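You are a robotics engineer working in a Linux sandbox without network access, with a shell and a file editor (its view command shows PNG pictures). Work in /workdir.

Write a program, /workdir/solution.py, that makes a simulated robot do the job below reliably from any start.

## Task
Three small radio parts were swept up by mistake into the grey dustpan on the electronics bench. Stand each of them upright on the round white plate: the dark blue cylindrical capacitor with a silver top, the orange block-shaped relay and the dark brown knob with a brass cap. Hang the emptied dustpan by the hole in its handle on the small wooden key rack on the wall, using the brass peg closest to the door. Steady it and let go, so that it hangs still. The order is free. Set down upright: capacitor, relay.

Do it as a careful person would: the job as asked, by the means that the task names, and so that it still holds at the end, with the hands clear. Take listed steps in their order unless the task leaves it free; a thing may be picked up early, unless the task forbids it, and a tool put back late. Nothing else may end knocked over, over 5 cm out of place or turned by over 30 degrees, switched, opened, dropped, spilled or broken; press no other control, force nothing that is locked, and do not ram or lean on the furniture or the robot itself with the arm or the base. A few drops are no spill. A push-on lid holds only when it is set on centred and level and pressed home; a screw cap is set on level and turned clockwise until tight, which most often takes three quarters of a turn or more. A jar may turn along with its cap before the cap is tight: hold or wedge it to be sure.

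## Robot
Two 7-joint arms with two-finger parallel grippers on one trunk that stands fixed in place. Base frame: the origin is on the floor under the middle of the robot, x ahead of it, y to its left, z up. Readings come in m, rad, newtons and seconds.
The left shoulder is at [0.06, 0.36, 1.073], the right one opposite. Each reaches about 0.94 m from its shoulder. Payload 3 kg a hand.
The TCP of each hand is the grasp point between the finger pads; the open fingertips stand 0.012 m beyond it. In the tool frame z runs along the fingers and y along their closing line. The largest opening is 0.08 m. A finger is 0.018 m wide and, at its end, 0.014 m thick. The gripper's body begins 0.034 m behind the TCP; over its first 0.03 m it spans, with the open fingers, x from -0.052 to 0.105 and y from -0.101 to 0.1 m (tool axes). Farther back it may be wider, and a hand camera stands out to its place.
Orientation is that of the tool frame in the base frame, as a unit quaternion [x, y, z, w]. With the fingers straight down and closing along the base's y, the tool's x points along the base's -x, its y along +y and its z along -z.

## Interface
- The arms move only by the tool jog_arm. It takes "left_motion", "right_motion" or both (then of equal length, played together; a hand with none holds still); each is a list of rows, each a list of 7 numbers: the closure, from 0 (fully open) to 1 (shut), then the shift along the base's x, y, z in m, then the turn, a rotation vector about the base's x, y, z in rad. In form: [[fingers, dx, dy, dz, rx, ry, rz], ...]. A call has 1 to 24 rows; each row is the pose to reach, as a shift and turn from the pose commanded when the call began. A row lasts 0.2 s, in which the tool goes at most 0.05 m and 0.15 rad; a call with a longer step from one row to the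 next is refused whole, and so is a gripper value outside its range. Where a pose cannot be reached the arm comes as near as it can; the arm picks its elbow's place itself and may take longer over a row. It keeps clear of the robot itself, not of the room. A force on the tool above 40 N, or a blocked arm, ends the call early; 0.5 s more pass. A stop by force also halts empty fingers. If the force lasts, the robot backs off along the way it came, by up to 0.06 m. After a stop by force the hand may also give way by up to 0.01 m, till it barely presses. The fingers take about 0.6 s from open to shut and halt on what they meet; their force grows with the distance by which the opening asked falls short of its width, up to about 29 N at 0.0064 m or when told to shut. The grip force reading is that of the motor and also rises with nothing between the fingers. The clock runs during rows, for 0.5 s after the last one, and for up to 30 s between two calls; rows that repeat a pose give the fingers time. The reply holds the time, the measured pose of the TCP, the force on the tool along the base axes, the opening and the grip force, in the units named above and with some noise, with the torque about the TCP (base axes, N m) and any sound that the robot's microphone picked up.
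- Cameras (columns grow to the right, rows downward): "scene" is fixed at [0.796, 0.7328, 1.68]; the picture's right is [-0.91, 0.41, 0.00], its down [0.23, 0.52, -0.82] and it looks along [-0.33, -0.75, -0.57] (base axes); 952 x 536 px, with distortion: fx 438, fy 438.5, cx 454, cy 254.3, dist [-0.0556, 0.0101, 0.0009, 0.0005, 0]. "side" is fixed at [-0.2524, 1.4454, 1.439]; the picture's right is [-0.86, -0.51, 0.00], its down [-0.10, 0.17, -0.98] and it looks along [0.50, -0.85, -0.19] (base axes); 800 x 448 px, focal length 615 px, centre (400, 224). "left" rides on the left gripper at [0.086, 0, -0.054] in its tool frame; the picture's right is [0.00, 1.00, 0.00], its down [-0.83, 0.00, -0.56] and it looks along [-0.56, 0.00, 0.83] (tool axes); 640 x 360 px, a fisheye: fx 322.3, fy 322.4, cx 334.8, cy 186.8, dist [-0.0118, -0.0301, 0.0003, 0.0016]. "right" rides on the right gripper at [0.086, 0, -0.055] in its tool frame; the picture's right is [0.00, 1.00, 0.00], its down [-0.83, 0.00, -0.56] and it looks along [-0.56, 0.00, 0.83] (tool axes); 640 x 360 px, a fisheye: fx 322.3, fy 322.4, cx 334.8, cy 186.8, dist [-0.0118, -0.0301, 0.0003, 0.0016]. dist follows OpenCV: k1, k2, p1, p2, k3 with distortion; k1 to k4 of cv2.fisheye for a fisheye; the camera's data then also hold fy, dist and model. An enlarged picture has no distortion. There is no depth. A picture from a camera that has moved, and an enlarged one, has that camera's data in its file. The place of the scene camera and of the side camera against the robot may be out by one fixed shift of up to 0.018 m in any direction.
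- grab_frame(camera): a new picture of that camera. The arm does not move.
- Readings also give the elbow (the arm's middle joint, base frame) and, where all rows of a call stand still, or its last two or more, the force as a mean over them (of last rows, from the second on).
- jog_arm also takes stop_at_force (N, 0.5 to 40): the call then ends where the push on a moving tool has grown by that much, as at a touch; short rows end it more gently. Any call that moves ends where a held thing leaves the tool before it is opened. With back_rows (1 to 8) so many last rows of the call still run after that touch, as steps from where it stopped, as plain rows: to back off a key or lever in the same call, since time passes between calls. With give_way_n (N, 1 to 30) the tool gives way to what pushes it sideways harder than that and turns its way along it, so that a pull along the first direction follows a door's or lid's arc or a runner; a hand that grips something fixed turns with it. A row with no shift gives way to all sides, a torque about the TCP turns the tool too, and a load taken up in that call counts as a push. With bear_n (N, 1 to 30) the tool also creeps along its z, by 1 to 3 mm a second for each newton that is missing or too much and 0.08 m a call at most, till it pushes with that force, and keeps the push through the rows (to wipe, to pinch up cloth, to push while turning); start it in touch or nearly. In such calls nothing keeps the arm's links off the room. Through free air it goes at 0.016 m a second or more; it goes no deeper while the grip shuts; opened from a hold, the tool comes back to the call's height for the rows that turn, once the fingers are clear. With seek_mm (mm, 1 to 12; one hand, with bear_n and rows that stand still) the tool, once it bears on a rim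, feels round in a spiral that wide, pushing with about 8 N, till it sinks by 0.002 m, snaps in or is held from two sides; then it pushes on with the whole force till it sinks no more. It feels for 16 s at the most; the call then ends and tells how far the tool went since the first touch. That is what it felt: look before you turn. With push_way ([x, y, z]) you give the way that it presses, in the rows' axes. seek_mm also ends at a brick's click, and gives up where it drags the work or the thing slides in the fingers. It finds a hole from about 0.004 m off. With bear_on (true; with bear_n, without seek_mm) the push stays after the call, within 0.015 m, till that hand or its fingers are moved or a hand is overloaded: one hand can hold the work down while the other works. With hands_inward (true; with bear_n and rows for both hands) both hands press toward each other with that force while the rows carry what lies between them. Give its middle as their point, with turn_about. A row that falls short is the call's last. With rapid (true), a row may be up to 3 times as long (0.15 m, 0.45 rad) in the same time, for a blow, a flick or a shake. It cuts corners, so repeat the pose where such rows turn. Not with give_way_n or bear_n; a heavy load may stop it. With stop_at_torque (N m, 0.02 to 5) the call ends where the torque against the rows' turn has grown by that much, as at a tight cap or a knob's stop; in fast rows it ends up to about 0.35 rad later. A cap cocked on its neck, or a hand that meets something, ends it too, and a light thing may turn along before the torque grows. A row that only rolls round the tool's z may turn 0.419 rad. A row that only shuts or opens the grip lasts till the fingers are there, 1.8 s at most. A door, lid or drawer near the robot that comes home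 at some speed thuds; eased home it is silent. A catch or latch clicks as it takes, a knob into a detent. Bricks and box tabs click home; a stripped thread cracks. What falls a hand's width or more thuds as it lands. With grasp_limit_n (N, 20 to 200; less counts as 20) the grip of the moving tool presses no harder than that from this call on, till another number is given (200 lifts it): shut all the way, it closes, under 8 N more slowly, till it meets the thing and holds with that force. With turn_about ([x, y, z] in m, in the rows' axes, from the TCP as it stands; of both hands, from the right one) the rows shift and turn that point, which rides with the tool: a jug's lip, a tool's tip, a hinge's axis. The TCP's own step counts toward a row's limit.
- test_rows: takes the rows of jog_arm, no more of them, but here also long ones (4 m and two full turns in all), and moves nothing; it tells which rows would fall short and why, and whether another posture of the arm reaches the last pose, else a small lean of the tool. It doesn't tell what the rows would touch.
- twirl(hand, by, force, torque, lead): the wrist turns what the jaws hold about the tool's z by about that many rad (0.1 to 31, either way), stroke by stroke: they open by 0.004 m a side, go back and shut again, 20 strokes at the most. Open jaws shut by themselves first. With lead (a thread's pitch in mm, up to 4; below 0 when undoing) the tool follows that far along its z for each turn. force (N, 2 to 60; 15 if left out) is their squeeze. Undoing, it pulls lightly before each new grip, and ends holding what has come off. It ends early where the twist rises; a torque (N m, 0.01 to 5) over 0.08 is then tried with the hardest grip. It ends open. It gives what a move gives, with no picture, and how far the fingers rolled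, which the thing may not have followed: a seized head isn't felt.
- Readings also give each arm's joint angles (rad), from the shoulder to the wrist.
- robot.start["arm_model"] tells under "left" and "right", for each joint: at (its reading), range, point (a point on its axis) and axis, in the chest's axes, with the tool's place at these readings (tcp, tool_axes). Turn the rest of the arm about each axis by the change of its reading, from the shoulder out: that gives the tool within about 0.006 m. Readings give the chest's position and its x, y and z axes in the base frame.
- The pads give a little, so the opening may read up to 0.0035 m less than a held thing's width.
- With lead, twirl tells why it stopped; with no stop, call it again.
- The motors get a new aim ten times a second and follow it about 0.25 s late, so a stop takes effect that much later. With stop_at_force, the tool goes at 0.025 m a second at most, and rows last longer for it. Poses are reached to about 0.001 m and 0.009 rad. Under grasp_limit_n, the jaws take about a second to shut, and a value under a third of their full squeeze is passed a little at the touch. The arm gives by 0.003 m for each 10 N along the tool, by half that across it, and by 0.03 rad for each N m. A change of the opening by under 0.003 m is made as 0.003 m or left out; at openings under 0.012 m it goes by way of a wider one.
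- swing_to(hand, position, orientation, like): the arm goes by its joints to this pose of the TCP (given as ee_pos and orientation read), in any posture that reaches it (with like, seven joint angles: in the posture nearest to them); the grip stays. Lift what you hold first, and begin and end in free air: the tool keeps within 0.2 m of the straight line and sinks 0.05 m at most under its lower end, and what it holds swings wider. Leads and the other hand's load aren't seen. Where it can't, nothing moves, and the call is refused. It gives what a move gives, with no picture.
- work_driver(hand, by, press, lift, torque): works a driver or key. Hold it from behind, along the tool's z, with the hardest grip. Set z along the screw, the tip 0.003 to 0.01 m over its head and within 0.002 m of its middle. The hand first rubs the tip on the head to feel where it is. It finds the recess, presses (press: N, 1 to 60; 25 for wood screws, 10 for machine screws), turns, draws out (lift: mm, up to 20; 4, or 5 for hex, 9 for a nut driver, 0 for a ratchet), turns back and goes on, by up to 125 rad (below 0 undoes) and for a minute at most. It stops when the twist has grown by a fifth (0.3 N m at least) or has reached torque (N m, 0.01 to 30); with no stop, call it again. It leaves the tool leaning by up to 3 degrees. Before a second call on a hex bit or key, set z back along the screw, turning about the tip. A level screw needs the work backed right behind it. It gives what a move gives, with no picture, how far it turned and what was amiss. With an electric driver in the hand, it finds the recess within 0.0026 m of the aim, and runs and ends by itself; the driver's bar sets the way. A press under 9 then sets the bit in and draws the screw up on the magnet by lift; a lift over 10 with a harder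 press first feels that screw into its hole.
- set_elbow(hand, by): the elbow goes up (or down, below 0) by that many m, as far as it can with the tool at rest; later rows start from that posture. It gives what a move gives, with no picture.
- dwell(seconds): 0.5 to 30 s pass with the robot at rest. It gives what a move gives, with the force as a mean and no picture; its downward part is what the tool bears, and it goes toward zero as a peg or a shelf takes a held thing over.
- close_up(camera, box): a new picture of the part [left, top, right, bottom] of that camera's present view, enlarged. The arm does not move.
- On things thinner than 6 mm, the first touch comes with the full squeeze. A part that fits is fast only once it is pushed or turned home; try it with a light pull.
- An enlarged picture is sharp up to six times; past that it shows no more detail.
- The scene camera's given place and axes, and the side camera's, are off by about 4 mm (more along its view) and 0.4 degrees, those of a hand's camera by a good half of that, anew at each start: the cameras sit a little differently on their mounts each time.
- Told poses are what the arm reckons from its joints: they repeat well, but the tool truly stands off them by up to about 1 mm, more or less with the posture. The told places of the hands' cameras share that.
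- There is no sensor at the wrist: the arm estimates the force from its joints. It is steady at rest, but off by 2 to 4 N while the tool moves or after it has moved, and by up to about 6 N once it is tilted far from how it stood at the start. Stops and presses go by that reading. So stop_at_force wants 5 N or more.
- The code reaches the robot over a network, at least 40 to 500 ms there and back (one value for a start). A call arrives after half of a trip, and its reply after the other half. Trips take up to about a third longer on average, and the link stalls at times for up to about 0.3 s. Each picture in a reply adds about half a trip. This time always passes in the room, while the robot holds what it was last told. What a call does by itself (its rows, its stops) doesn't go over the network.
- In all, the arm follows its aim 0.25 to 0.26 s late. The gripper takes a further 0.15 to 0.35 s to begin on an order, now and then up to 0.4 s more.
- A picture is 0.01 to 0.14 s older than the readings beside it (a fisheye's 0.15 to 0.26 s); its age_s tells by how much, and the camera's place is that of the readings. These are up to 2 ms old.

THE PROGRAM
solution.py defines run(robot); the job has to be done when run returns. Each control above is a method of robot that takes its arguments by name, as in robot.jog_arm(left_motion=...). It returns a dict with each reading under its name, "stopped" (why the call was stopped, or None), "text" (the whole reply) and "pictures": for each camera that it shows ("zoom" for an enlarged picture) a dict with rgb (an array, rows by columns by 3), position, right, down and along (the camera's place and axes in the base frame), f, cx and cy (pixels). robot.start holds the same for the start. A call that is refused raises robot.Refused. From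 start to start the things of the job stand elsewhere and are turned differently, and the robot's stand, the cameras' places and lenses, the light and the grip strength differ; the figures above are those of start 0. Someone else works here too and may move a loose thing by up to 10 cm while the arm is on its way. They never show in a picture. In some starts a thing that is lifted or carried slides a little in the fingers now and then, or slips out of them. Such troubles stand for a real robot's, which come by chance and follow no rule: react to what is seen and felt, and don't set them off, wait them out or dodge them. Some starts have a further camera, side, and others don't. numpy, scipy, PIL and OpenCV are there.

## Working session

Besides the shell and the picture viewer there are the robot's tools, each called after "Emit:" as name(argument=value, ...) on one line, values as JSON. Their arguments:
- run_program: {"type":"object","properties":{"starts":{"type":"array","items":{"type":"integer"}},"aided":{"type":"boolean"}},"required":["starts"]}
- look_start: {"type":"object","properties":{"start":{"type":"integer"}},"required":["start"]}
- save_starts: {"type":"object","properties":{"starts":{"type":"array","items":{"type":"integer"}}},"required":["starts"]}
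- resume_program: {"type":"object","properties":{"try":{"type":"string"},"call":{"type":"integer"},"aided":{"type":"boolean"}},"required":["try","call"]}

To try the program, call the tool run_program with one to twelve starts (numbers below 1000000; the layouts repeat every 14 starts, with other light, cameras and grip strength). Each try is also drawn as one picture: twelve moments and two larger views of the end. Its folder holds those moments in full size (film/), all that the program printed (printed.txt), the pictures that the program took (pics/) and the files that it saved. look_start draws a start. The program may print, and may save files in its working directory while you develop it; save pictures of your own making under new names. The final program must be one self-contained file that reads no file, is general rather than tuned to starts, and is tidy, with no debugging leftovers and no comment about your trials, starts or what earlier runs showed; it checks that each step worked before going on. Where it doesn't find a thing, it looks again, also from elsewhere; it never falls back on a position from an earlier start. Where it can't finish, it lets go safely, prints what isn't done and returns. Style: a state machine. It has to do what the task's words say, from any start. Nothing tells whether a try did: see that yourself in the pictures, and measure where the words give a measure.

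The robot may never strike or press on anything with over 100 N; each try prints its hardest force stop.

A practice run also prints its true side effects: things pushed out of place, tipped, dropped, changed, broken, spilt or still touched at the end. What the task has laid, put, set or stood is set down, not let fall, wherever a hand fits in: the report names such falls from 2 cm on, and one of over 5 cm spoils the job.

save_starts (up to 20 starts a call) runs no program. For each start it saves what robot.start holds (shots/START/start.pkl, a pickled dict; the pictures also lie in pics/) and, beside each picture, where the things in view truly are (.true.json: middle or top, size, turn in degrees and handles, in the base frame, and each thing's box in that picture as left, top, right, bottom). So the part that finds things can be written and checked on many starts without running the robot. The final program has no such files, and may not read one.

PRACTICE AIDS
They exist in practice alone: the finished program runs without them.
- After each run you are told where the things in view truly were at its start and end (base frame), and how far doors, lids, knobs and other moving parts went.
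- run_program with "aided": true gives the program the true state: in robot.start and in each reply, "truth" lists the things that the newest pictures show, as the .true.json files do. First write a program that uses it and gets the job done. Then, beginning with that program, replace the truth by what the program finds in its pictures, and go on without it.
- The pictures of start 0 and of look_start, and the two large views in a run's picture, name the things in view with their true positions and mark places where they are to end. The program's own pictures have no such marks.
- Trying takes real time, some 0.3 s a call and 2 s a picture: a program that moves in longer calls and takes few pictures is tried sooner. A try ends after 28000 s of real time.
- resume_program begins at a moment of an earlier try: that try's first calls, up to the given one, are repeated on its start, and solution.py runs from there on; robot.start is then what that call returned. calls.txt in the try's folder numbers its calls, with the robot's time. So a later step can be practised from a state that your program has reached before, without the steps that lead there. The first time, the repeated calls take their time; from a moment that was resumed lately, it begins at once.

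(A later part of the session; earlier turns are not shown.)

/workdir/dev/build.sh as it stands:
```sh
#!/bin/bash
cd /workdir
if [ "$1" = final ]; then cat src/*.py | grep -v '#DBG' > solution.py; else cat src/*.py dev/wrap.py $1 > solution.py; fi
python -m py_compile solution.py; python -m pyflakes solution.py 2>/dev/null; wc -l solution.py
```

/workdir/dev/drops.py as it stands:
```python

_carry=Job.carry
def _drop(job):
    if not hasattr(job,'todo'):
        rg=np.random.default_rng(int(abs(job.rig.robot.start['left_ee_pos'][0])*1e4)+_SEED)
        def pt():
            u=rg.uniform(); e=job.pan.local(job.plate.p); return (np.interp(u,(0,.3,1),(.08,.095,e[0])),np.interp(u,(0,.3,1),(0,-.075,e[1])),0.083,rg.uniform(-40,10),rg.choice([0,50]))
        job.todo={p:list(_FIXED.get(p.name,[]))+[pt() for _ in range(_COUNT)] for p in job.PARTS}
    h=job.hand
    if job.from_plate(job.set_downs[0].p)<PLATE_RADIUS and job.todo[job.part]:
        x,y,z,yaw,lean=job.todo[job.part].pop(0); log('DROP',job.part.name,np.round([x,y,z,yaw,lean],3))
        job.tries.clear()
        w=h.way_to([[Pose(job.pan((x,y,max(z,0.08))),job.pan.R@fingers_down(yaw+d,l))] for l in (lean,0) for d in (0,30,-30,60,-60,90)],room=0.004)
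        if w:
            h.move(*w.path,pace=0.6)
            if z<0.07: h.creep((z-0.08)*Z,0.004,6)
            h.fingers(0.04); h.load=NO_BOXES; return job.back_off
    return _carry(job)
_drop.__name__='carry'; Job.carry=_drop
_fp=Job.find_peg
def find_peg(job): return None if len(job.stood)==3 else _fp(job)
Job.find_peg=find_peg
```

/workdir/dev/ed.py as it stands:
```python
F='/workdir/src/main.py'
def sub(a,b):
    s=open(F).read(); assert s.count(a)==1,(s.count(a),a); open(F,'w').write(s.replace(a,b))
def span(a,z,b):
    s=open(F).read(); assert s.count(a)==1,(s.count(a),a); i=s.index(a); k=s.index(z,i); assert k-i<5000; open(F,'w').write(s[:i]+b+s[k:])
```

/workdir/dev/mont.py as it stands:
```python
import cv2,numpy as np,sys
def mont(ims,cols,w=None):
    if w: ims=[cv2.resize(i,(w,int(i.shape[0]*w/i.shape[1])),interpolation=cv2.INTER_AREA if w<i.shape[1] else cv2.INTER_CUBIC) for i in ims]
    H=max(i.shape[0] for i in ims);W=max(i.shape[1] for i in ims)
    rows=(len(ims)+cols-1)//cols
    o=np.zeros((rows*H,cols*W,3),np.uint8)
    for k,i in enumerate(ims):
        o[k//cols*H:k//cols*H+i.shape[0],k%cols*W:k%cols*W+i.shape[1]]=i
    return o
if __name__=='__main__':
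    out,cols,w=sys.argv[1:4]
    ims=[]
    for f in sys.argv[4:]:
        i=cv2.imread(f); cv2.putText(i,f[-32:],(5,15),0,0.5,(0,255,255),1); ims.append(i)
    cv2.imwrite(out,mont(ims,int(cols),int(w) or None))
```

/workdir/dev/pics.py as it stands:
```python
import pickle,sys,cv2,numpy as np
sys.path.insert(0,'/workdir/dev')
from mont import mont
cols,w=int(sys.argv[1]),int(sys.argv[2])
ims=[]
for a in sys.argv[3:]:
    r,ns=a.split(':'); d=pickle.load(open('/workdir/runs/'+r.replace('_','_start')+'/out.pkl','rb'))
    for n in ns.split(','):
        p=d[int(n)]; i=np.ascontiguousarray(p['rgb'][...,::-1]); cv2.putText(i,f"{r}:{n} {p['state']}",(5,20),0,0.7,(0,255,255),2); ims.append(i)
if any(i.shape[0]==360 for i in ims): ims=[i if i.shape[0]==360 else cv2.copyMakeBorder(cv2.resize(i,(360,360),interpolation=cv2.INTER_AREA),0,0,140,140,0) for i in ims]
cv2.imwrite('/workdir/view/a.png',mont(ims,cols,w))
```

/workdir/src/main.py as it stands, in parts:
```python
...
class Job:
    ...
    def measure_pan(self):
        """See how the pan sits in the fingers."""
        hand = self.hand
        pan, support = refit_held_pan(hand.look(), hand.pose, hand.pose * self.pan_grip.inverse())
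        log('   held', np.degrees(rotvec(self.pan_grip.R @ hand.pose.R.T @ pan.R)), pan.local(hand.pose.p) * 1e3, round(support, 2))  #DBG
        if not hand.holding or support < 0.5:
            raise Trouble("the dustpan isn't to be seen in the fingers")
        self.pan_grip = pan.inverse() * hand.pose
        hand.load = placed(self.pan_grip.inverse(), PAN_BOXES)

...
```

Emit:
run_program(starts=[0,4,13], aided=true)

```text
start 0: the program ran to its end; ended at 605 s after 230 calls; force stops 0; side effects: none; picture: runs/018_start0/film.png
truly, at the start (base frame, m): capacitor middle [0.516, 0.262, 0.876], turned 135.0 degrees; side plate middle [0.668, 0.025, 0.87], turned 37.0 degrees; relay middle [0.6, 0.345, 0.876], turned 135.0 degrees; spare knob middle [0.544, 0.318, 0.872], turned 135.0 degrees; dustpan middle [0.518, 0.263, 0.892], turned 45.0 degrees; right key peg top [0.675, -0.264, 1.333], turned -135.0 degrees
truly, at the end (base frame, m): capacitor middle [0.708, 0.014, 0.879], turned 136.0 degrees; side plate middle [0.667, 0.026, 0.87], turned 37.0 degrees; relay middle [0.639, 0.053, 0.877], turned 135.0 degrees; spare knob middle [0.648, -0.011, 0.874], turned 158.0 degrees; dustpan middle [0.67, -0.258, 1.17], turned 133.0 degrees; right key peg top [0.675, -0.264, 1.333], turned -135.0 degrees; supply switch middle [0.763, 0.276, 0.893], turned to -0.0 degrees (shut 0.0, open 50.0); test fan rotor middle [0.826, 0.234, 1.041], turned to -0.0 degrees (shut 0.0, open 360.0); supply voltage dial middle [0.815, 0.323, 0.915], turned to 0.0 degrees (shut 0.0, open 120.0)
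truly, parts that move: test fan rotor turns from 0 (shut) to 360 (open) degrees: -0 at the start, -0 to -0 on the way, -0 at the end; supply switch turns from 0 (shut) to 50 (open) degrees: -0 at the start, -0 to -0 on the way, -0 at the end; supply voltage dial turns from 0 (shut) to 120 (open) degrees: 0 at the start, 0 to 0 on the way, 0 at the end; oscilloscope switch turns from 0 (shut) to 50 (open) degrees: -0 at the start, -0 to -0 on the way, -0 at the end; oscilloscope gain dial turns from 0 (shut) to 120 (open) degrees: 0 at the start, 0 to 0 on the way, 0 at the end; oscilloscope source dial turns from 0 (shut) to 90 (open) degrees: 0 at the start, 0 to 0 on the way, 0 at the end
pick_pan: the fingers met something beside the handle
pick_pan: the fingers met something beside the handle
thread: the hole missed the peg
thread: the hole missed the peg
thread: the peg doesn't bear the dustpan
thread: the hole missed the peg
Done.

start 4: the program ran to its end; ended at 482 s after 232 calls; force stops 0; side effects: none; picture: runs/018_start4/film.png
truly, at the start (base frame, m): capacitor middle [0.55, -0.08, 0.876], turned 90.0 degrees; side plate middle [0.499, -0.339, 0.87], turned -99.0 degrees; relay middle [0.669, -0.08, 0.876], turned 90.0 degrees; spare knob middle [0.61, -0.06, 0.872], turned 90.0 degrees; dustpan middle [0.552, -0.08, 0.892], turned 0.0 degrees; right key peg top [0.29, -0.564, 1.333], turned -180.0 degrees
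truly, at the end (base frame, m): capacitor middle [0.478, -0.373, 0.879], turned 91.0 degrees; side plate middle [0.499, -0.339, 0.87], turned -99.0 degrees; relay middle [0.462, -0.32, 0.877], turned 90.0 degrees; spare knob middle [0.507, -0.3, 0.874], turned 83.0 degrees; dustpan middle [0.291, -0.556, 1.17], turned 87.0 degrees; right key peg top [0.29, -0.564, 1.333], turned -180.0 degrees; supply switch middle [0.735, -0.244, 0.893], turned to -0.0 degrees (shut 0.0, open 50.0); test fan rotor middle [0.75, -0.318, 1.041], turned to -0.0 degrees (shut 0.0, open 360.0); supply voltage dial middle [0.805, -0.248, 0.915], turned to 0.0 degrees (shut 0.0, open 120.0)
truly, parts that move: test fan rotor turns from 0 (shut) to 360 (open) degrees: -0 at the start, -0 to -0 on the way, -0 at the end; supply switch turns from 0 (shut) to 50 (open) degrees: -0 at the start, -0 to -0 on the way, -0 at the end; supply voltage dial turns from 0 (shut) to 120 (open) degrees: 0 at the start, 0 to 0 on the way, 0 at the end; oscilloscope switch turns from 0 (shut) to 50 (open) degrees: -0 at the start, -0 to -0 on the way, -0 at the end; oscilloscope gain dial turns from 0 (shut) to 120 (open) degrees: 0 at the start, 0 to 0 on the way, 0 at the end; oscilloscope source dial turns from 0 (shut) to 90 (open) degrees: 0 at the start, 0 to 0 on the way, 0 at the end
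pick_pan: the fingers met something beside the handle
pick_pan: the fingers met something beside the handle
thread: the hole missed the peg
thread: the hole missed the peg
thread: the peg doesn't bear the dustpan
thread: the hole missed the peg
Done.

start 13: the program ran to its end; ended at 520 s after 230 calls; force stops 0; side effects: none; picture: runs/018_start13/film.png
truly, at the start (base frame, m): capacitor middle [0.516, 0.332, 0.876], turned 135.0 degrees; side plate middle [0.675, 0.129, 0.87], turned 129.0 degrees; relay middle [0.6, 0.416, 0.876], turned 135.0 degrees; spare knob middle [0.544, 0.389, 0.872], turned 135.0 degrees; dustpan middle [0.518, 0.334, 0.892], turned 45.0 degrees; right key peg top [0.675, -0.194, 1.333], turned -135.0 degrees
truly, at the end (base frame, m): capacitor middle [0.711, 0.117, 0.879], turned 106.0 degrees; side plate middle [0.671, 0.132, 0.87], turned 129.0 degrees; relay middle [0.641, 0.159, 0.877], turned 135.0 degrees; spare knob middle [0.652, 0.091, 0.874], turned 158.0 degrees; dustpan middle [0.669, -0.187, 1.17], turned 133.0 degrees; right key peg top [0.675, -0.194, 1.333], turned -135.0 degrees; supply switch middle [0.763, 0.347, 0.893], turned to -0.0 degrees (shut 0.0, open 50.0); test fan rotor middle [0.826, 0.305, 1.041], turned to -0.0 degrees (shut 0.0, open 360.0); supply voltage dial middle [0.815, 0.394, 0.915], turned to 0.0 degrees (shut 0.0, open 120.0)
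truly, parts that move: test fan rotor turns from 0 (shut) to 360 (open) degrees: -0 at the start, -0 to -0 on the way, -0 at the end; supply switch turns from 0 (shut) to 50 (open) degrees: -0 at the start, -0 to -0 on the way, -0 at the end; supply voltage dial turns from 0 (shut) to 120 (open) degrees: 0 at the start, 0 to 0 on the way, 0 at the end; oscilloscope switch turns from 0 (shut) to 50 (open) degrees: -0 at the start, -0 to -0 on the way, -0 at the end; oscilloscope gain dial turns from 0 (shut) to 120 (open) degrees: 0 at the start, 0 to 0 on the way, 0 at the end; oscilloscope source dial turns from 0 (shut) to 90 (open) degrees: 0 at the start, 0 to 0 on the way, 0 at the end
pick_pan: the fingers met something beside the handle
pick_pan: the right hand fell short of its goal
thread: the hole missed the peg
thread: the hole missed the peg
thread: the peg doesn't bear the dustpan
thread: the hole missed the peg
Done.
```

```bash
cd /workdir && grep -A400 "STATE pick_pan" runs/018_start0/log.txt | grep -E "STATE|FAULT|held|hole|TROUBLE|lift|plate, pan|peg|dustpan" | sed -E 's/ +/ /g' | cut -c1-110 | tr '\n' '|' | sed 's/STATE/\n/g' | cut -c1-420
```

```text
 pick_pan None 182.4 11 call 76|FAULT finger on handle| lift 4 pan again [ 21.95 -26.094 0. 0. 0. -1.609] 0.94|TROUBLE the fingers met something beside the handle|
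 back_off None 203.1 13 call 83|
 survey None 206.5 13 call 85| plate, pan 1.0 0.78| plate, pan 1.0 0.88|
 pick_pan None 224.8 14 call 91|FAULT beside handle| lift 4 pan again [ 46.664 -53.163 0. 0. 0. -0.205] 0.94| moved dustpan [0.516, 0.272, 0.905] 36.0 20|TROUBLE the fingers met something beside the handle|
 back_off None 250.8 15 call 99| moved dustpan [0.512, 0.273, 0.892] 39.0 0|
 survey None 254.5 15 call 101| plate, pan 1.0 0.75| plate, pan 1.0 0.89|
 pick_pan None 273.1 16 call 107| lift 4 pan again [-0.884 -1.511 0. 0. 0. 2.418] 0.94| moved dustpan [0.468, 0.235, 0.993] 39.0 19|
 carry_pan None 306.5 17 call 118|FAULT drop| moved dustpan [0.451, 0.22, 0.892] 38.0 0|
 back_off None 308.8 17 call 119|
 survey None 310.8 17 call 120| plate, pan 0.99 0.73| plate, pan 0.99 0.72|
 pick_pan None 331.5 18 call 127| lift 1 pan again [-0.439 -2.627 0. 0. 0. -0.137] 0.82| moved dustpan [0.42, 0.194, 1.016] 38.0 30|
 carry_pan None 363.1 19 call 138| held [-0.141 0.555 -0.301] [-47.098 0.009 43.652] 0.59| moved dustpan [0.413, 0.11, 1.095] 73.0 54| moved dustpan [0.419, -0.01, 1.183] 136.0 77| moved dustpan [0.578, -0.17, 1.183] 138.0 77|
 aim None 378.1 19 call 142| held [-0.027 0.399 0.26 ] [-46.943 -0.757 43.41 ] 0.58| moved dustpan [0.634, -0.225, 1.184] 136.0 77| peg [-1.5 -2.5 1.1] 0.88|
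 thread None 382.5 20 call 145|FAULT peg (0.005, 0, 0)| held [ 0.031 -0.281 -0.128] [-46.798 -0.356 44.257] 0.68| moved dustpan [0.632, -0.23, 1.181] 136.0 77| moved dustpan [0.642, -0.239, 1.178] 136.0 79| held [0.03 1.77 0.07] [-46.644 -0.725 44.065] 0.7| hole [-0.366 -0.301 9.861] [ 1.2 -0.7 1.1]|TROUBLE the hole missed the peg|
 back_off None 388.7 21 call 149| moved dustpan [0.594, -0.191, 1.193] 136.0 79|
 aim None 396.4 21 call 151| held [0.019 0.352 0.01 ] [-46.93 -0.864 43.646] 0.68| moved dustpan [0.634, -0.224, 1.185] 134.0 76| peg [-1.6 -2.5 1.1] 0.89|
 thread None 400.0 21 call 154|FAULT peg (0, -0.006, 0)| held [-0.022 -0.33 -0.01 ] [-46.805 -0.385 44.122] 0.68| moved dustpan [0.635, -0.226, 1.175] 136.0 77| moved dustpan [0.65, -0.24, 1.172] 137.0 82| held [-0.107 4.813 0.03 ] [-46.691 -0.203 43.577] 0.72| hole [-1.192 -0.61 10.458] [ 2.5 -2.1 2.4]|TROUBLE the hole missed the peg|
 back_off None 406.4 23 call 158| moved dustpan [0.601, -0.192, 1.186] 138.0 82|
 aim None 414.2 23 call 160| held [ 0.056 0.273 -0.102] [-46.242 -0.566 43.454] 0.63| moved dustpan [0.634, -0.225, 1.187] 135.0 77| peg [-1.5 -2.5 1.2] 0.86|
 thread None 417.9 23 call 163|FAULT peg (0.02, 0, 0)| held [-0.053 -0.426 0.09 ] [-46.635 -0.3 43.862] 0.68| moved dustpan [0.622, -0.241, 1.181] 135.0 77| moved dustpan [0.651, -0.271, 1.172] 137.0 77| held [-0.039 0.219 -0.062] [-46.402 -0.609 43.808] 0.7| hole [ -0.217 0.168 -24.77 ] [ 2.2 -1.4 0.9]| moved dustpan [0.651, -0.271, 1.162] 137.0 77|TROUBLE the peg doesn't bear the dustpan|
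 back_off None 433.2 24 call 168| moved dustpan [0.602, -0.223, 1.176] 137.0 77|
 aim None 439.6 24 call 170| held [ 0.181 -0.117 -0.041] [-46.283 -0.957 43.857] 0.71| moved dustpan [0.636, -0.224, 1.187] 135.0 77| peg [-1.8 -2.5 1.3] 0.91|
 thread None 443.0 25 call 173|FAULT peg (0, 0.005, 0)| held [-0.122 -0.064 0.091] [-46.539 -1.012 44.161] 0.69| moved dustpan [0.637, -0.228, 1.186] 137.0 77| moved dustpan [0.663, -0.253, 1.182] 147.0 87| held [-0.064 9.752 -0.031] [-46.332 -0.387 44.335] 0.64| hole [-1.355 -2. 9.104] [ 1.4 -1.1 1.6]|TROUBLE the hole missed the peg|
 back_off None 450.3 26 call 177| moved dustpan [0.614, -0.205, 1.196] 145.0 87|
 put_back None 457.9 26 call 179| moved dustpan [0.465, -0.117, 1.128] 76.0 70| moved dustpan [0.403, 0.019, 1.07] 57.0 49| moved dustpan [0.42, 0.194, 1.016] 38.0 29| moved dustpan [0.428, 0.201, 0.945] 38.0 18| moved dustpan [0.451, 0.219, 0.896] 38.0 1| moved dustpan [0.452, 0.219, 0.892] 38.0 0|
 survey None 486.3 26 call 187| plate, pan 1.0 0.74| plate, pan 1.0 0.73|
 pick_pan None 504.1 28 call 193| lift 1 pan again [-0.718 -2.958 0. 0. 0. 0.493] 0.82| moved dustpan [0.421, 0.193, 1.017] 37.0 30|
 carry_pan None 537.4 28 call 204| held [-0.121 0.603 -0.281] [-46.022 -0.042 44.423] 0.6| moved dustpan [0.413, 0.108, 1.095] 72.0 54| moved dustpan [0.419, -0.011, 1.183] 137.0 77| moved dustpan [0.579, -0.17, 1.183] 137.0 77|
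 aim None 552.8 29 call 208| held [-0.006 0.56 0.139] [-46.179 -0.851 43.631] 0.59| moved dustpan [0.635, -0.224, 1.184] 135.0 77| peg [-1.5 -2.5 1.1] 0.9|
 thread None 557.2 30 call 211| held [ 0.067 -0.431 -0.026] [-45.896 -0.34 44.714] 0.7| moved dustpan [0.635, -0.227, 1.181] 137.0 77| moved dustpan [0.666, -0.257, 1.172] 137.0 77| held [-0.133 0.144 0.123] [-45.944 -0.508 44.379] 0.63| hole [ -0.797 -0.06 -25.426] [ 2.2 -1.8 1.8]| hole [ -0.742 -1.64 -25.691] [ 2. -1.3 4.3]|
 let_go None 569.7 31 call 216| moved dustpan [0.67, -0.258, 1.17] 133.0 78|
 survey None 584.1 31 call 224| plate, pan 1.0 0.15| plate, pan 1.0 0.21|
```

```bash
cd /workdir/dev && python - <<'E'
from ed import *
sub("if not hand.holding or support < 0.5:","if not hand.holding or support < 0.45:")
E
cd ..; (echo "_SEED=5; _COUNT=2; _FIXED={}"; cat dev/drops.py) > /tmp/x.py; dev/build.sh /tmp/x.py
```

```text
1657 solution.py
```

Emit:
run_program(starts=[18,24,27,3,26,8], aided=true)

```text
start 18: the program ran to its end; ended at 1209 s after 454 calls; force stops 0; side effects: radioknob tipped; radioknob was dropped, not set down; spare knob was let fall 5 cm into its place; picture: runs/019_start18/film.png
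truly, at the start (base frame, m): capacitor middle [0.55, -0.08, 0.876], turned 90.0 degrees; side plate middle [0.499, -0.339, 0.87], turned -99.0 degrees; relay middle [0.669, -0.08, 0.876], turned 90.0 degrees; spare knob middle [0.61, -0.06, 0.872], turned 90.0 degrees; dustpan middle [0.552, -0.08, 0.892], turned 0.0 degrees; right key peg top [0.29, -0.564, 1.333], turned -180.0 degrees
truly, at the end (base frame, m): capacitor middle [0.478, -0.375, 0.879], turned -162.0 degrees; side plate middle [0.499, -0.339, 0.87], turned -99.0 degrees; relay middle [0.463, -0.319, 0.877], turned 180.0 degrees; spare knob middle [0.652, -0.225, 0.87], turned 162.0 degrees; dustpan middle [0.291, -0.556, 1.17], turned 87.0 degrees; right key peg top [0.29, -0.564, 1.333], turned -180.0 degrees; supply switch middle [0.735, -0.244, 0.893], turned to -0.0 degrees (shut 0.0, open 50.0); test fan rotor middle [0.75, -0.319, 1.041], turned to -0.0 degrees (shut 0.0, open 360.0); supply voltage dial middle [0.805, -0.248, 0.915], turned to 0.0 degrees (shut 0.0, open 120.0)
truly, parts that move: test fan rotor turns from 0 (shut) to 360 (open) degrees: -0 at the start, -0 to -0 on the way, -0 at the end; supply switch turns from 0 (shut) to 50 (open) degrees: -0 at the start, -0 to -0 on the way, -0 at the end; supply voltage dial turns from 0 (shut) to 120 (open) degrees: 0 at the start, 0 to 0 on the way, 0 at the end; oscilloscope switch turns from 0 (shut) to 50 (open) degrees: -0 at the start, -0 to -0 on the way, -0 at the end; oscilloscope gain dial turns from 0 (shut) to 120 (open) degrees: 0 at the start, 0 to 0 on the way, 0 at the end; oscilloscope source dial turns from 0 (shut) to 90 (open) degrees: 0 at the start, 0 to 0 on the way, 0 at the end; electronics bench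 right cable door turns from 0 (shut) to 100 (open) degrees: 0 at the start, 0 to 0 on the way, 0 at the end
drag: there is no way to get at the knob
drag: there is no way to get at the knob
pick: the fingers missed the knob
inspect: the knob isn't where it seemed to be
drag: there is no way to get at the knob
drag: there is no way to get at the knob
Not done: the knob doesn't stand on the plate

start 24: the program ran to its end; ended at 645 s after 286 calls; force stops 0; side effects: capacitor tipped; capacitor was dropped, not set down; capacitor was let fall 7 cm into its place; picture: runs/019_start24/film.png
truly, at the start (base frame, m): capacitor middle [0.445, 0.262, 0.876], turned 135.0 degrees; side plate middle [0.626, 0.006, 0.87], turned -27.0 degrees; relay middle [0.529, 0.345, 0.876], turned 135.0 degrees; spare knob middle [0.474, 0.318, 0.872], turned 135.0 degrees; dustpan middle [0.447, 0.263, 0.892], turned 45.0 degrees; right key peg top [0.604, -0.264, 1.333], turned -135.0 degrees
truly, at the end (base frame, m): capacitor middle [0.673, 0.306, 0.87], turned 142.0 degrees; side plate middle [0.626, 0.006, 0.87], turned -27.0 degrees; relay middle [0.599, 0.035, 0.877], turned -135.0 degrees; spare knob middle [0.607, -0.029, 0.874], turned -149.0 degrees; dustpan middle [0.599, -0.258, 1.17], turned 133.0 degrees; right key peg top [0.604, -0.264, 1.333], turned -135.0 degrees; supply switch middle [0.692, 0.276, 0.893], turned to -0.0 degrees (shut 0.0, open 50.0); test fan rotor middle [0.756, 0.234, 1.041], turned to -0.0 degrees (shut 0.0, open 360.0); supply voltage dial middle [0.745, 0.323, 0.915], turned to 0.0 degrees (shut 0.0, open 120.0)
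truly, parts that move: test fan rotor turns from 0 (shut) to 360 (open) degrees: -0 at the start, -0 to -0 on the way, -0 at the end; supply switch turns from 0 (shut) to 50 (open) degrees: -0 at the start, -0 to -0 on the way, -0 at the end; supply voltage dial turns from 0 (shut) to 120 (open) degrees: 0 at the start, 0 to 0 on the way, 0 at the end; oscilloscope switch turns from 0 (shut) to 50 (open) degrees: -0 at the start, -0 to -0 on the way, -0 at the end; oscilloscope gain dial turns from 0 (shut) to 120 (open) degrees: 0 at the start, 0 to 0 on the way, 0 at the end; oscilloscope source dial turns from 0 (shut) to 90 (open) degrees: 0 at the start, 0 to 0 on the way, 0 at the end; electronics bench right cable door turns from 0 (shut) to 100 (open) degrees: 0 at the start, 0 to 0 on the way, 0 at the end
inspect: the knob isn't where it seemed to be
drag: there is no way to get at the capacitor
drag: there is no way to get at the capacitor
drag: there is no way to get at the capacitor
drag: there is no way to get at the capacitor
Not done: the capacitor doesn't stand on the plate

start 27: the program ran to its end; ended at 972 s after 387 calls; force stops 0; side effects: relay tipped; radioknob was dropped, not set down; spare knob was let fall 6 cm into its place; picture: runs/019_start27/film.png
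truly, at the start (base frame, m): capacitor middle [0.516, 0.332, 0.876], turned 135.0 degrees; side plate middle [0.675, 0.129, 0.87], turned 130.0 degrees; relay middle [0.6, 0.416, 0.876], turned 135.0 degrees; spare knob middle [0.544, 0.389, 0.872], turned 135.0 degrees; dustpan middle [0.518, 0.334, 0.892], turned 45.0 degrees; right key peg top [0.675, -0.194, 1.333], turned -135.0 degrees
truly, at the end (base frame, m): capacitor middle [0.653, 0.095, 0.879], turned -49.0 degrees; side plate middle [0.675, 0.129, 0.87], turned 129.0 degrees; relay middle [0.672, 0.566, 0.871], turned -15.0 degrees; spare knob middle [0.645, 0.159, 0.874], turned -170.0 degrees; dustpan middle [0.528, 0.557, 0.892], turned 75.0 degrees; right key peg top [0.675, -0.194, 1.333], turned -135.0 degrees
truly, parts that move: test fan rotor turns from 0 (shut) to 360 (open) degrees: -0 at the start, -0 to -0 on the way, -0 at the end; supply switch turns from 0 (shut) to 50 (open) degrees: -0 at the start, -0 to -0 on the way, -0 at the end; supply voltage dial turns from 0 (shut) to 120 (open) degrees: 0 at the start, 0 to 0 on the way, 0 at the end; oscilloscope switch turns from 0 (shut) to 50 (open) degrees: -0 at the start, -0 to -0 on the way, -0 at the end; oscilloscope gain dial turns from 0 (shut) to 120 (open) degrees: 0 at the start, 0 to 0 on the way, 0 at the end; oscilloscope source dial turns from 0 (shut) to 90 (open) degrees: 0 at the start, 0 to 0 on the way, 0 at the end
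drag: there is no way to get at the relay
inspect: the relay isn't where it seemed to be
inspect: the relay isn't where it seemed to be
inspect: the relay isn't where it seemed to be
inspect: the relay isn't where it seemed to be
inspect: the relay isn't where it seemed to be
inspect: the relay isn't where it seemed to be
inspect: the relay isn't where it seemed to be
inspect: the relay isn't where it seemed to be
inspect: the relay isn't where it seemed to be
pick_pan: the right hand has no free way
^
  File "solution.py", line 995, in run
    state = state()
  File "solution.py", line 1536, in let_go
    pan = self.at_peg((0, 0, -PEG_LENGTH / 2)) * self.pan_grip.inverse()
          ~~~~~~~~~~~^^^^^^^^^^^^^^^^^^^^^^^^^
  File "solution.py", line 1411, in at_peg
    return self.peg * Pose(offset, turn(Z, -90)) * Pose(-HOLE) * self.pan_grip
           ~~~~~~~~~~~~~~~~~~~~~~~~~~~~~~~~~~~~~~~~~~~~~~~~~~~~^~~~~~~~~~~~~~~
  File "solution.py", line 47, in __mul__
    return Pose(self(other.p), self.R @ other.R)
                     ^^^^^^^
AttributeError: 'NoneType' object has no attribute 'p'

start 3: the program ran to its end; ended at 952 s after 362 calls; force stops 0; side effects: none; picture: runs/019_start3/film.png
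truly, at the start (base frame, m): capacitor middle [0.551, 0.297, 0.876], turned 135.0 degrees; side plate middle [0.735, 0.034, 0.87], turned 133.0 degrees; relay middle [0.635, 0.381, 0.876], turned 135.0 degrees; spare knob middle [0.58, 0.354, 0.872], turned 135.0 degrees; dustpan middle [0.553, 0.299, 0.892], turned 45.0 degrees; right key peg top [0.71, -0.229, 1.333], turned -135.0 degrees
truly, at the end (base frame, m): capacitor middle [0.761, 0.004, 0.879], turned -150.0 degrees; side plate middle [0.735, 0.034, 0.87], turned 133.0 degrees; relay middle [0.693, 0.033, 0.877], turned -45.0 degrees; spare knob middle [0.755, 0.058, 0.874], turned 97.0 degrees; dustpan middle [0.553, 0.295, 0.892], turned 45.0 degrees; right key peg top [0.71, -0.229, 1.333], turned -135.0 degrees; supply switch middle [0.798, 0.312, 0.893], turned to -0.0 degrees (shut 0.0, open 50.0); test fan rotor middle [0.862, 0.27, 1.041], turned to -0.0 degrees (shut 0.0, open 360.0); supply voltage dial middle [0.851, 0.358, 0.915], turned to 0.0 degrees (shut 0.0, open 120.0)
truly, parts that move: test fan rotor turns from 0 (shut) to 360 (open) degrees: -0 at the start, -0 to -0 on the way, -0 at the end; supply switch turns from 0 (shut) to 50 (open) degrees: -0 at the start, -0 to -0 on the way, -0 at the end; supply voltage dial turns from 0 (shut) to 120 (open) degrees: 0 at the start, 0 to 0 on the way, 0 at the end; oscilloscope switch turns from 0 (shut) to 50 (open) degrees: -0 at the start, -0 to -0 on the way, -0 at the end; oscilloscope gain dial turns from 0 (shut) to 120 (open) degrees: 0 at the start, 0 to 0 on the way, 0 at the end; oscilloscope source dial turns from 0 (shut) to 90 (open) degrees: 0 at the start, 0 to 0 on the way, 0 at the end; electronics bench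 right cable door turns from 0 (shut) to 100 (open) degrees: 0 at the start, 0 to 0 on the way, 0 at the end
inspect: the knob isn't where it seemed to be
carry: the left hand was stopped: stopped in row 7 (left hand): the held thing left the tool; the commanded pose is now the measured one
carry: the left hand was stopped: stopped in row 15 (left hand): the held thing left the tool; the commanded pose is now the measured one
Not done: the dustpan doesn't hang on its peg

start 26: the program ran to its end; ended at 547 s after 250 calls; force stops 0; side effects: none; picture: runs/019_start26/film.png
truly, at the start (base frame, m): capacitor middle [0.445, 0.332, 0.876], turned 135.0 degrees; side plate middle [0.598, 0.134, 0.87], turned -40.0 degrees; relay middle [0.529, 0.416, 0.876], turned 135.0 degrees; spare knob middle [0.474, 0.389, 0.872], turned 135.0 degrees; dustpan middle [0.447, 0.334, 0.892], turned 45.0 degrees; right key peg top [0.604, -0.194, 1.333], turned -135.0 degrees
truly, at the end (base frame, m): capacitor middle [0.635, 0.122, 0.879], turned 84.0 degrees; side plate middle [0.598, 0.134, 0.87], turned -40.0 degrees; relay middle [0.568, 0.163, 0.877], turned 51.0 degrees; spare knob middle [0.577, 0.1, 0.874], turned 26.0 degrees; dustpan middle [0.447, 0.334, 0.892], turned 45.0 degrees; right key peg top [0.604, -0.194, 1.333], turned -135.0 degrees; supply switch middle [0.692, 0.347, 0.893], turned to -0.0 degrees (shut 0.0, open 50.0); test fan rotor middle [0.756, 0.305, 1.041], turned to -0.0 degrees (shut 0.0, open 360.0); supply voltage dial middle [0.745, 0.394, 0.915], turned to 0.0 degrees (shut 0.0, open 120.0)
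truly, parts that move: test fan rotor turns from 0 (shut) to 360 (open) degrees: -0 at the start, -0 to -0 on the way, -0 at the end; supply switch turns from 0 (shut) to 50 (open) degrees: -0 at the start, -0 to -0 on the way, -0 at the end; supply voltage dial turns from 0 (shut) to 120 (open) degrees: 0 at the start, 0 to 0 on the way, 0 at the end; oscilloscope switch turns from 0 (shut) to 50 (open) degrees: -0 at the start, -0 to -0 on the way, -0 at the end; oscilloscope gain dial turns from 0 (shut) to 120 (open) degrees: 0 at the start, 0 to 0 on the way, 0 at the end; oscilloscope source dial turns from 0 (shut) to 90 (open) degrees: 0 at the start, 0 to 0 on the way, 0 at the end
Not done: the dustpan doesn't hang on its peg

start 8: the program ran to its end; ended at 630 s after 246 calls; force stops 0; side effects: none; picture: runs/019_start8/film.png
truly, at the start (base frame, m): capacitor middle [0.516, 0.262, 0.876], turned 135.0 degrees; side plate middle [0.683, 0.018, 0.87], turned 157.0 degrees; relay middle [0.6, 0.345, 0.876], turned 135.0 degrees; spare knob middle [0.544, 0.318, 0.872], turned 135.0 degrees; dustpan middle [0.518, 0.263, 0.892], turned 45.0 degrees; right key peg top [0.675, -0.264, 1.333], turned -135.0 degrees
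truly, at the end (base frame, m): capacitor middle [0.719, 0.01, 0.879], turned -29.0 degrees; side plate middle [0.681, 0.019, 0.87], turned 157.0 degrees; relay middle [0.653, 0.053, 0.877], turned 176.0 degrees; spare knob middle [0.66, -0.015, 0.874], turned 176.0 degrees; dustpan middle [0.518, 0.263, 0.892], turned 45.0 degrees; right key peg top [0.675, -0.264, 1.333], turned -135.0 degrees; supply switch middle [0.763, 0.276, 0.893], turned to -0.0 degrees (shut 0.0, open 50.0); test fan rotor middle [0.826, 0.234, 1.041], turned to -0.0 degrees (shut 0.0, open 360.0); supply voltage dial middle [0.815, 0.323, 0.915], turned to 0.0 degrees (shut 0.0, open 120.0)
truly, parts that move: test fan rotor turns from 0 (shut) to 360 (open) degrees: -0 at the start, -0 to -0 on the way, -0 at the end; supply switch turns from 0 (shut) to 50 (open) degrees: -0 at the start, -0 to -0 on the way, -0 at the end; supply voltage dial turns from 0 (shut) to 120 (open) degrees: 0 at the start, 0 to 0 on the way, 0 at the end; oscilloscope switch turns from 0 (shut) to 50 (open) degrees: -0 at the start, -0 to -0 on the way, -0 at the end; oscilloscope gain dial turns from 0 (shut) to 120 (open) degrees: 0 at the start, 0 to 0 on the way, 0 at the end; oscilloscope source dial turns from 0 (shut) to 90 (open) degrees: 0 at the start, 0 to 0 on the way, 0 at the end
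inspect: the relay isn't where it seemed to be
carry: the left hand was stopped: stopped in row 22 (left hand): the held thing left the tool; the commanded pose is now the measured one
carry: the left hand was stopped: stopped in row 5 (left hand): the held thing left the tool; the commanded pose is now the measured one
Not done: the dustpan doesn't hang on its peg
```

```bash
cd /workdir && for s in 27 24 18; do echo "== $s"; python dev/story.py 019_$s | cut -c1-700; done
```

```text
== 27
#7:rel(159,-1,14)t9,0.74,0.25 
  GRIP y-2 o47 l0 p2 w28 
DROP relay [ 0.052 -0.165 0.083 -33.577 0. ] rel>(50,-165,79)t3 #11:rel(90,-138,10)t90,0.8,0.35 !#11 ay to get at the relay #14:kno(101,18,11)t0,0.97,0.23 
  GRIP y-23 o41 l0 p2 w16 
DROP knob [ 0.015 -0.242 0.083 -12.656 50. ] #18:kno(13,-241,14)t0,0.96,0.25 
  GRIP y-22 o41 l0 p2 w16 
DROP knob [ 0.031 -0.211 0.083 0.484 50. ] #22:kno(30,-211,14)t0,0.96,0.24 
  GRIP y22 o32 l0 p2 #26:kno(6,-269,14)t0,0.94,0.24 
  GRIP y-22 o41 l0 p2 w16 touch0 #29:kno(8,-214,14)t0,0.96,0.27 #30:cap(41,-1,16)t0,0.89,0.68 
  GRIP y0 o35 l0 p2 w19 
DROP capacitor [ 0.082 -0.011 0.083 -39.95 50. ] #34:cap(90,-25,13)t90,0.98,0.43 
  GRIP y-220 o35 l-12 p2 w18 touch1 #36:cap(141,47,16)t0,0.92,0.77 
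  GRIP y-23 o35 l0 p2 w19 
DROP capacitor [ 0.085 -0.024 0.083 -14.38 0. ] #40:cap(83,-25,16)t0,0.9,0.72 
  GRIP y-23 o35 l0 p2 w19 touch0 #43:cap(-31,-264,18)t0,0.87,0.38 #44:rel(90,-139,11)t0,0.42,0.06 #45:rel(88,-137,10)t90,0.52,0.05 #46:rel(89,-138,10)t90,0.47,0.19 #47:rel(90,-139,10)t90,0.54,0.17 
  GRIP y1 o44 l-20 p2 w31 cap>(-31,-264,19)t0 rel>(316,55,11)t180 kno>(9,-214,14)t0 dus>(208,151,32)t0 touch0 #49:rel(325,35,11)t0,0.29,0.11 #50:rel(316,54,11)t0,0.59,0.16 #51:rel(315,55,10)t90,0.44,0.22 #52:rel(315,55,10)t90,0.4,0.19 !#52  where it seemed to be #55:rel(319,39,11)t1,0.26,0.04 #56:rel(323,41,11)t0,0.22,0.06 #57:rel(316,51,14)t90,0.32,0.05 #58:rel(312,49,14)t90,0.26,0.01 !#58  where it seemed to be #61:rel(315,54,11)t180,0.93,0.14 #62:rel(315,54,13)t97,0.61,0.07 #63:rel(313,52,10)t90,0.38,0.06 #64:rel(312,52,11)t90,0.41,0.01 !#64  where it seemed to be #71:rel(314,47,11)t180,0.59,0.11 #72:rel(315,56,10)t90,0.49,0.02 #73:rel(313,51,10)t90,0.41,0.04 #74:rel(312,52,10)t90,0.37,0.
== 24
#7:rel(160,-1,14)t0,0.8,0.29 
  GRIP y-2 o44 l0 p2 w28 
DROP relay [ 0.021 -0.243 0.083 -19.881 50. ] rel>(13,-285,16)t90 #11:rel(15,-286,16)t90,0.98,0.64 
  GRIP y-15 o44 l-23 p2 w27 rel>(135,59,18)t17 touch-1 rel>(136,60,15)t0 #13:rel(136,58,14)t0,0.95,0.7 
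  GRIP y-31 o36 l0 p2 w20 
DROP relay [ 0.094 -0.07 0.083 -14.426 0. ] rel>(91,-71,15)t0 #17:rel(92,-71,14)t0,0.9,0.55 
  GRIP y-13 o27 l0 p2 w20 rel>(-11,-269,17)t0 touch0 #20:rel(-10,-269,17)t0,0.82,0.54 #21:kno(102,19,11)t0,0.97,0.23 
  GRIP y-23 o41 l0 p2 w16 
DROP knob [ 0.038 -0.203 0.083 -3.411 50. ] kno>(40,-201,8)t0 #25:kno(31,-204,10)t110,0.4,0.02 #26:kno(40,-202,8)t0,0.63,0.17 #27:kno(40,-202,8)t0,0.72,0.29 DRAG3N kno>(56,-185,8)t0 #30:kno(1,-269,16)t110,0.61,0.08 #31:kno(-6,-264,16)t110,0.43,0.13 #32:kno(-17,-264,16)t110,0.34,0.02 #33:kno(-2,-271,16)t110,0.3,0.03 !#33  where it seemed to be #36:kno(56,-186,8)t0,0.78,0.28 
  GRIP y-22 o41 l0 p2 w16 
DROP knob [ 0.088 -0.041 0.083 -17.237 0. ] kno>(85,-42,12)t0 #40:kno(85,-42,11)t0,0.96,0.24 
  GRIP y-23 o41 l0 p2 w16 kno>(-50,-320,14)t0 touch3 #43:kno(-48,-320,14)t0,0.95,0.36 #44:cap(42,0,16)t0,0.91,0.68 
  GRIP y0 o35 l0 p2 w20 
DROP capacitor [ 0.075 -0.121 0.083 -24.001 0. ] cap>(233,-129,10)t90 #48:cap(233,-131,9)t90,0.94,0.01 #49:cap(233,-131,9)t90,0.89,0.52 !#49 o get at the capacitor #52:cap(234,-130,9)t90,0.94,0.02 #53:cap(234,-130,9)t90,0.9,0.52 !#53 o get at the capacitor w22 STOP call 248 stopped in row 10 (right hand): the force on the tool changed by as mu dus>(-218,-476,310)t78 #69:cap(233,-131,9)t90,0.92,0.02 #70:cap(234,-130,9)t90,0.9,0.53 !#70 o get at the capacitor #73:cap(233,-131,9)t90,0.93,0.0 #74:cap(233,-131,9)t90,0.89,0.53 !#74 o get at the capacitor
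== 18
#7:rel(160,-1,14)t8,0.75,0.35 
  GRIP y-2 o46 l-20 p2 w28 
DROP relay [ 0.09 -0.05 0.083 -10.076 0. ] rel>(44,-45,13)t90 #11:rel(44,-45,13)t87,0.77,0.0 #12:rel(44,-44,13)t90,0.6,0.0 #13:rel(44,-44,15)t91,0.65,0.0 #14:rel(44,-44,14)t91,0.68,0.3 
  GRIP y1 o35 l0 p2 w27 rel>(139,-30,14)t91 touch2 #16:rel(139,-30,13)t90,0.78,0.0 #17:rel(139,-29,15)t92,0.65,0.04 #18:rel(138,-29,15)t90,0.69,0.34 
  GRIP y1 o44 l-12 p2 w27 rel>(138,-30,19)t28 touch2 rel>(142,-23,15)t0 #20:rel(143,-24,14)t0,0.91,0.68 
  GRIP y-31 o36 l-20 p2 w20 
DROP relay [ 0.081 -0.005 0.083 5.799 50. ] rel>(111,-4,15)t180 #24:rel(111,-5,14)t180,0.89,0.05 #25:rel(111,0,13)t90,0.62,0.02 #26:rel(111,-2,16)t179,0.7,0.06 #27:rel(111,-2,16)t179,0.67,0.07 
  GRIP y-59 o49 l0 p3 w28 rel>(137,56,15)t180 touch3 #29:rel(138,56,14)t174,0.79,0.11 #30:rel(137,57,16)t173,0.61,0.15 #31:rel(137,57,17)t178,0.68,0.14 #32:rel(137,57,17)t178,0.68,0.18 
  GRIP y-184 o27 l-30 p2 w20 STOP call 145 stopped in row 10 (right hand): the force on the tool changed by as mu rel>(137,-30,20)t100 touch1 rel>(138,-28,18)t90 #34:rel(138,-28,17)t90,0.89,0.03 #35:rel(137,-27,19)t90,0.68,0.43 
  GRIP y68 o36 l-12 p2 w20 rel>(138,60,20)t28 touch4 rel>(141,58,15)t0 #37:rel(141,58,14)t0,0.89,0.61 
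  GRIP y-31 o36 l0 p2 w20 STOP call 185 stopped in row 10 (right hand): the force on the tool changed by as mu rel>(-46,-239,17)t1 touch-1 #40:rel(-45,-238,17)t0,0.8,0.5 #41:kno(102,22,11)t0,0.95,0.18 #42:kno(101,24,14)t4,0.73,0.28 
  GRIP y-22 o42 l0 p2 w16 
DROP knob [ 0.058 -0.139 0.083 -5.681 0. ] kno>(134,-133,10)t111 #46:kno(136,-130,10)t110,0.79,0.11 #47:kno(136,-130,10)t110,0.79,0.15 #48:kno(136,-130,10)t110,0.79,0.15 #49:kno(136,-130,10)t110,0.78,0.15 !#49 way to get at the knob #52:cap(41,0,16)t0,0.9,0.67 
  GRIP y0 o35 l0 p2 w20 
DROP capacitor [ 0.086 -0.091 0.083 -9.055 50. ] cap>(93,-75,14)t90 #56:cap(93,-75,13)t90,0.97,0.59 
  GRIP y52 o35 l50 p2 w18 cap>(137,-30,19)t17 touch1 cap>(134,-23,17)t0 #58:cap(134,-23,16)t0,1.0,0.91 
  GRIP y-45 o35 l-20 p2 w19 
DROP capacitor [ 0.077 -0.106 0.083 -37.325 50. ] cap>(42,-81,13)t90 #62:cap(41,-81,13)t90,0.68,0.41 
  GRIP y32 o37 l20 p3 w25 cap>(141,61,14)t90 touch1 #64:cap(140,60,13)t90,0.76,0.68 
  GRIP y-59 o35 l-30 p2 w18 cap>(138,0,18)t10 touch-0 cap>(136,3,17)t0 #66:cap(136,3,16)t0,0.82,0.66 
  GRIP y-45 o35 l-20 p2 w19 STOP call 333 stopped in row 10 (right hand): the force on the tool changed by as mu cap>(-31,-295,19)t1 touch-1 #69:cap(-31,-294,18)t0,0.82,0.06 #70:cap(-31,-294,20)t1,0.78,0.44 #71:kno(136,-130,10)t110,0.82,0.2 !#71 way to get at the knob w22 dus>(-218,-476,310)t79 #87:kno(135,-134,10)t110,0.89,0.17 #88:kno(133,-132,11)t112,0.8,0.16 #89:kno(133,-132,11)t110,0.82,0.24 
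  GRIP y-70 o42 l-20 p3 w0 kno>(143,-145,10)t111 !#90 ingers missed the knob #93:kno(-68,-170,10)t110,0.24,0.02 #94:kno(-113,-181,10)t110,0.25,0.01 #95:kno(-113,-180,10)t110,0.24,0.03 #96:kno(-113,-180,10)t110,0.21,0.01 !#96  where it seemed to be #99:kno(144,-145,10)t110,0.82,0.23 !#99 way to get at the knob #102:kno(145,-145,10)t110,0.83,0.35 !#102 way to get at the knob
```

```bash
cd /workdir && python dev/pics.py 4 320 019_27:11,49,50,51,61,62,63,64 019_24:48,49 019_18:46,89
```

```text
(no output)
```

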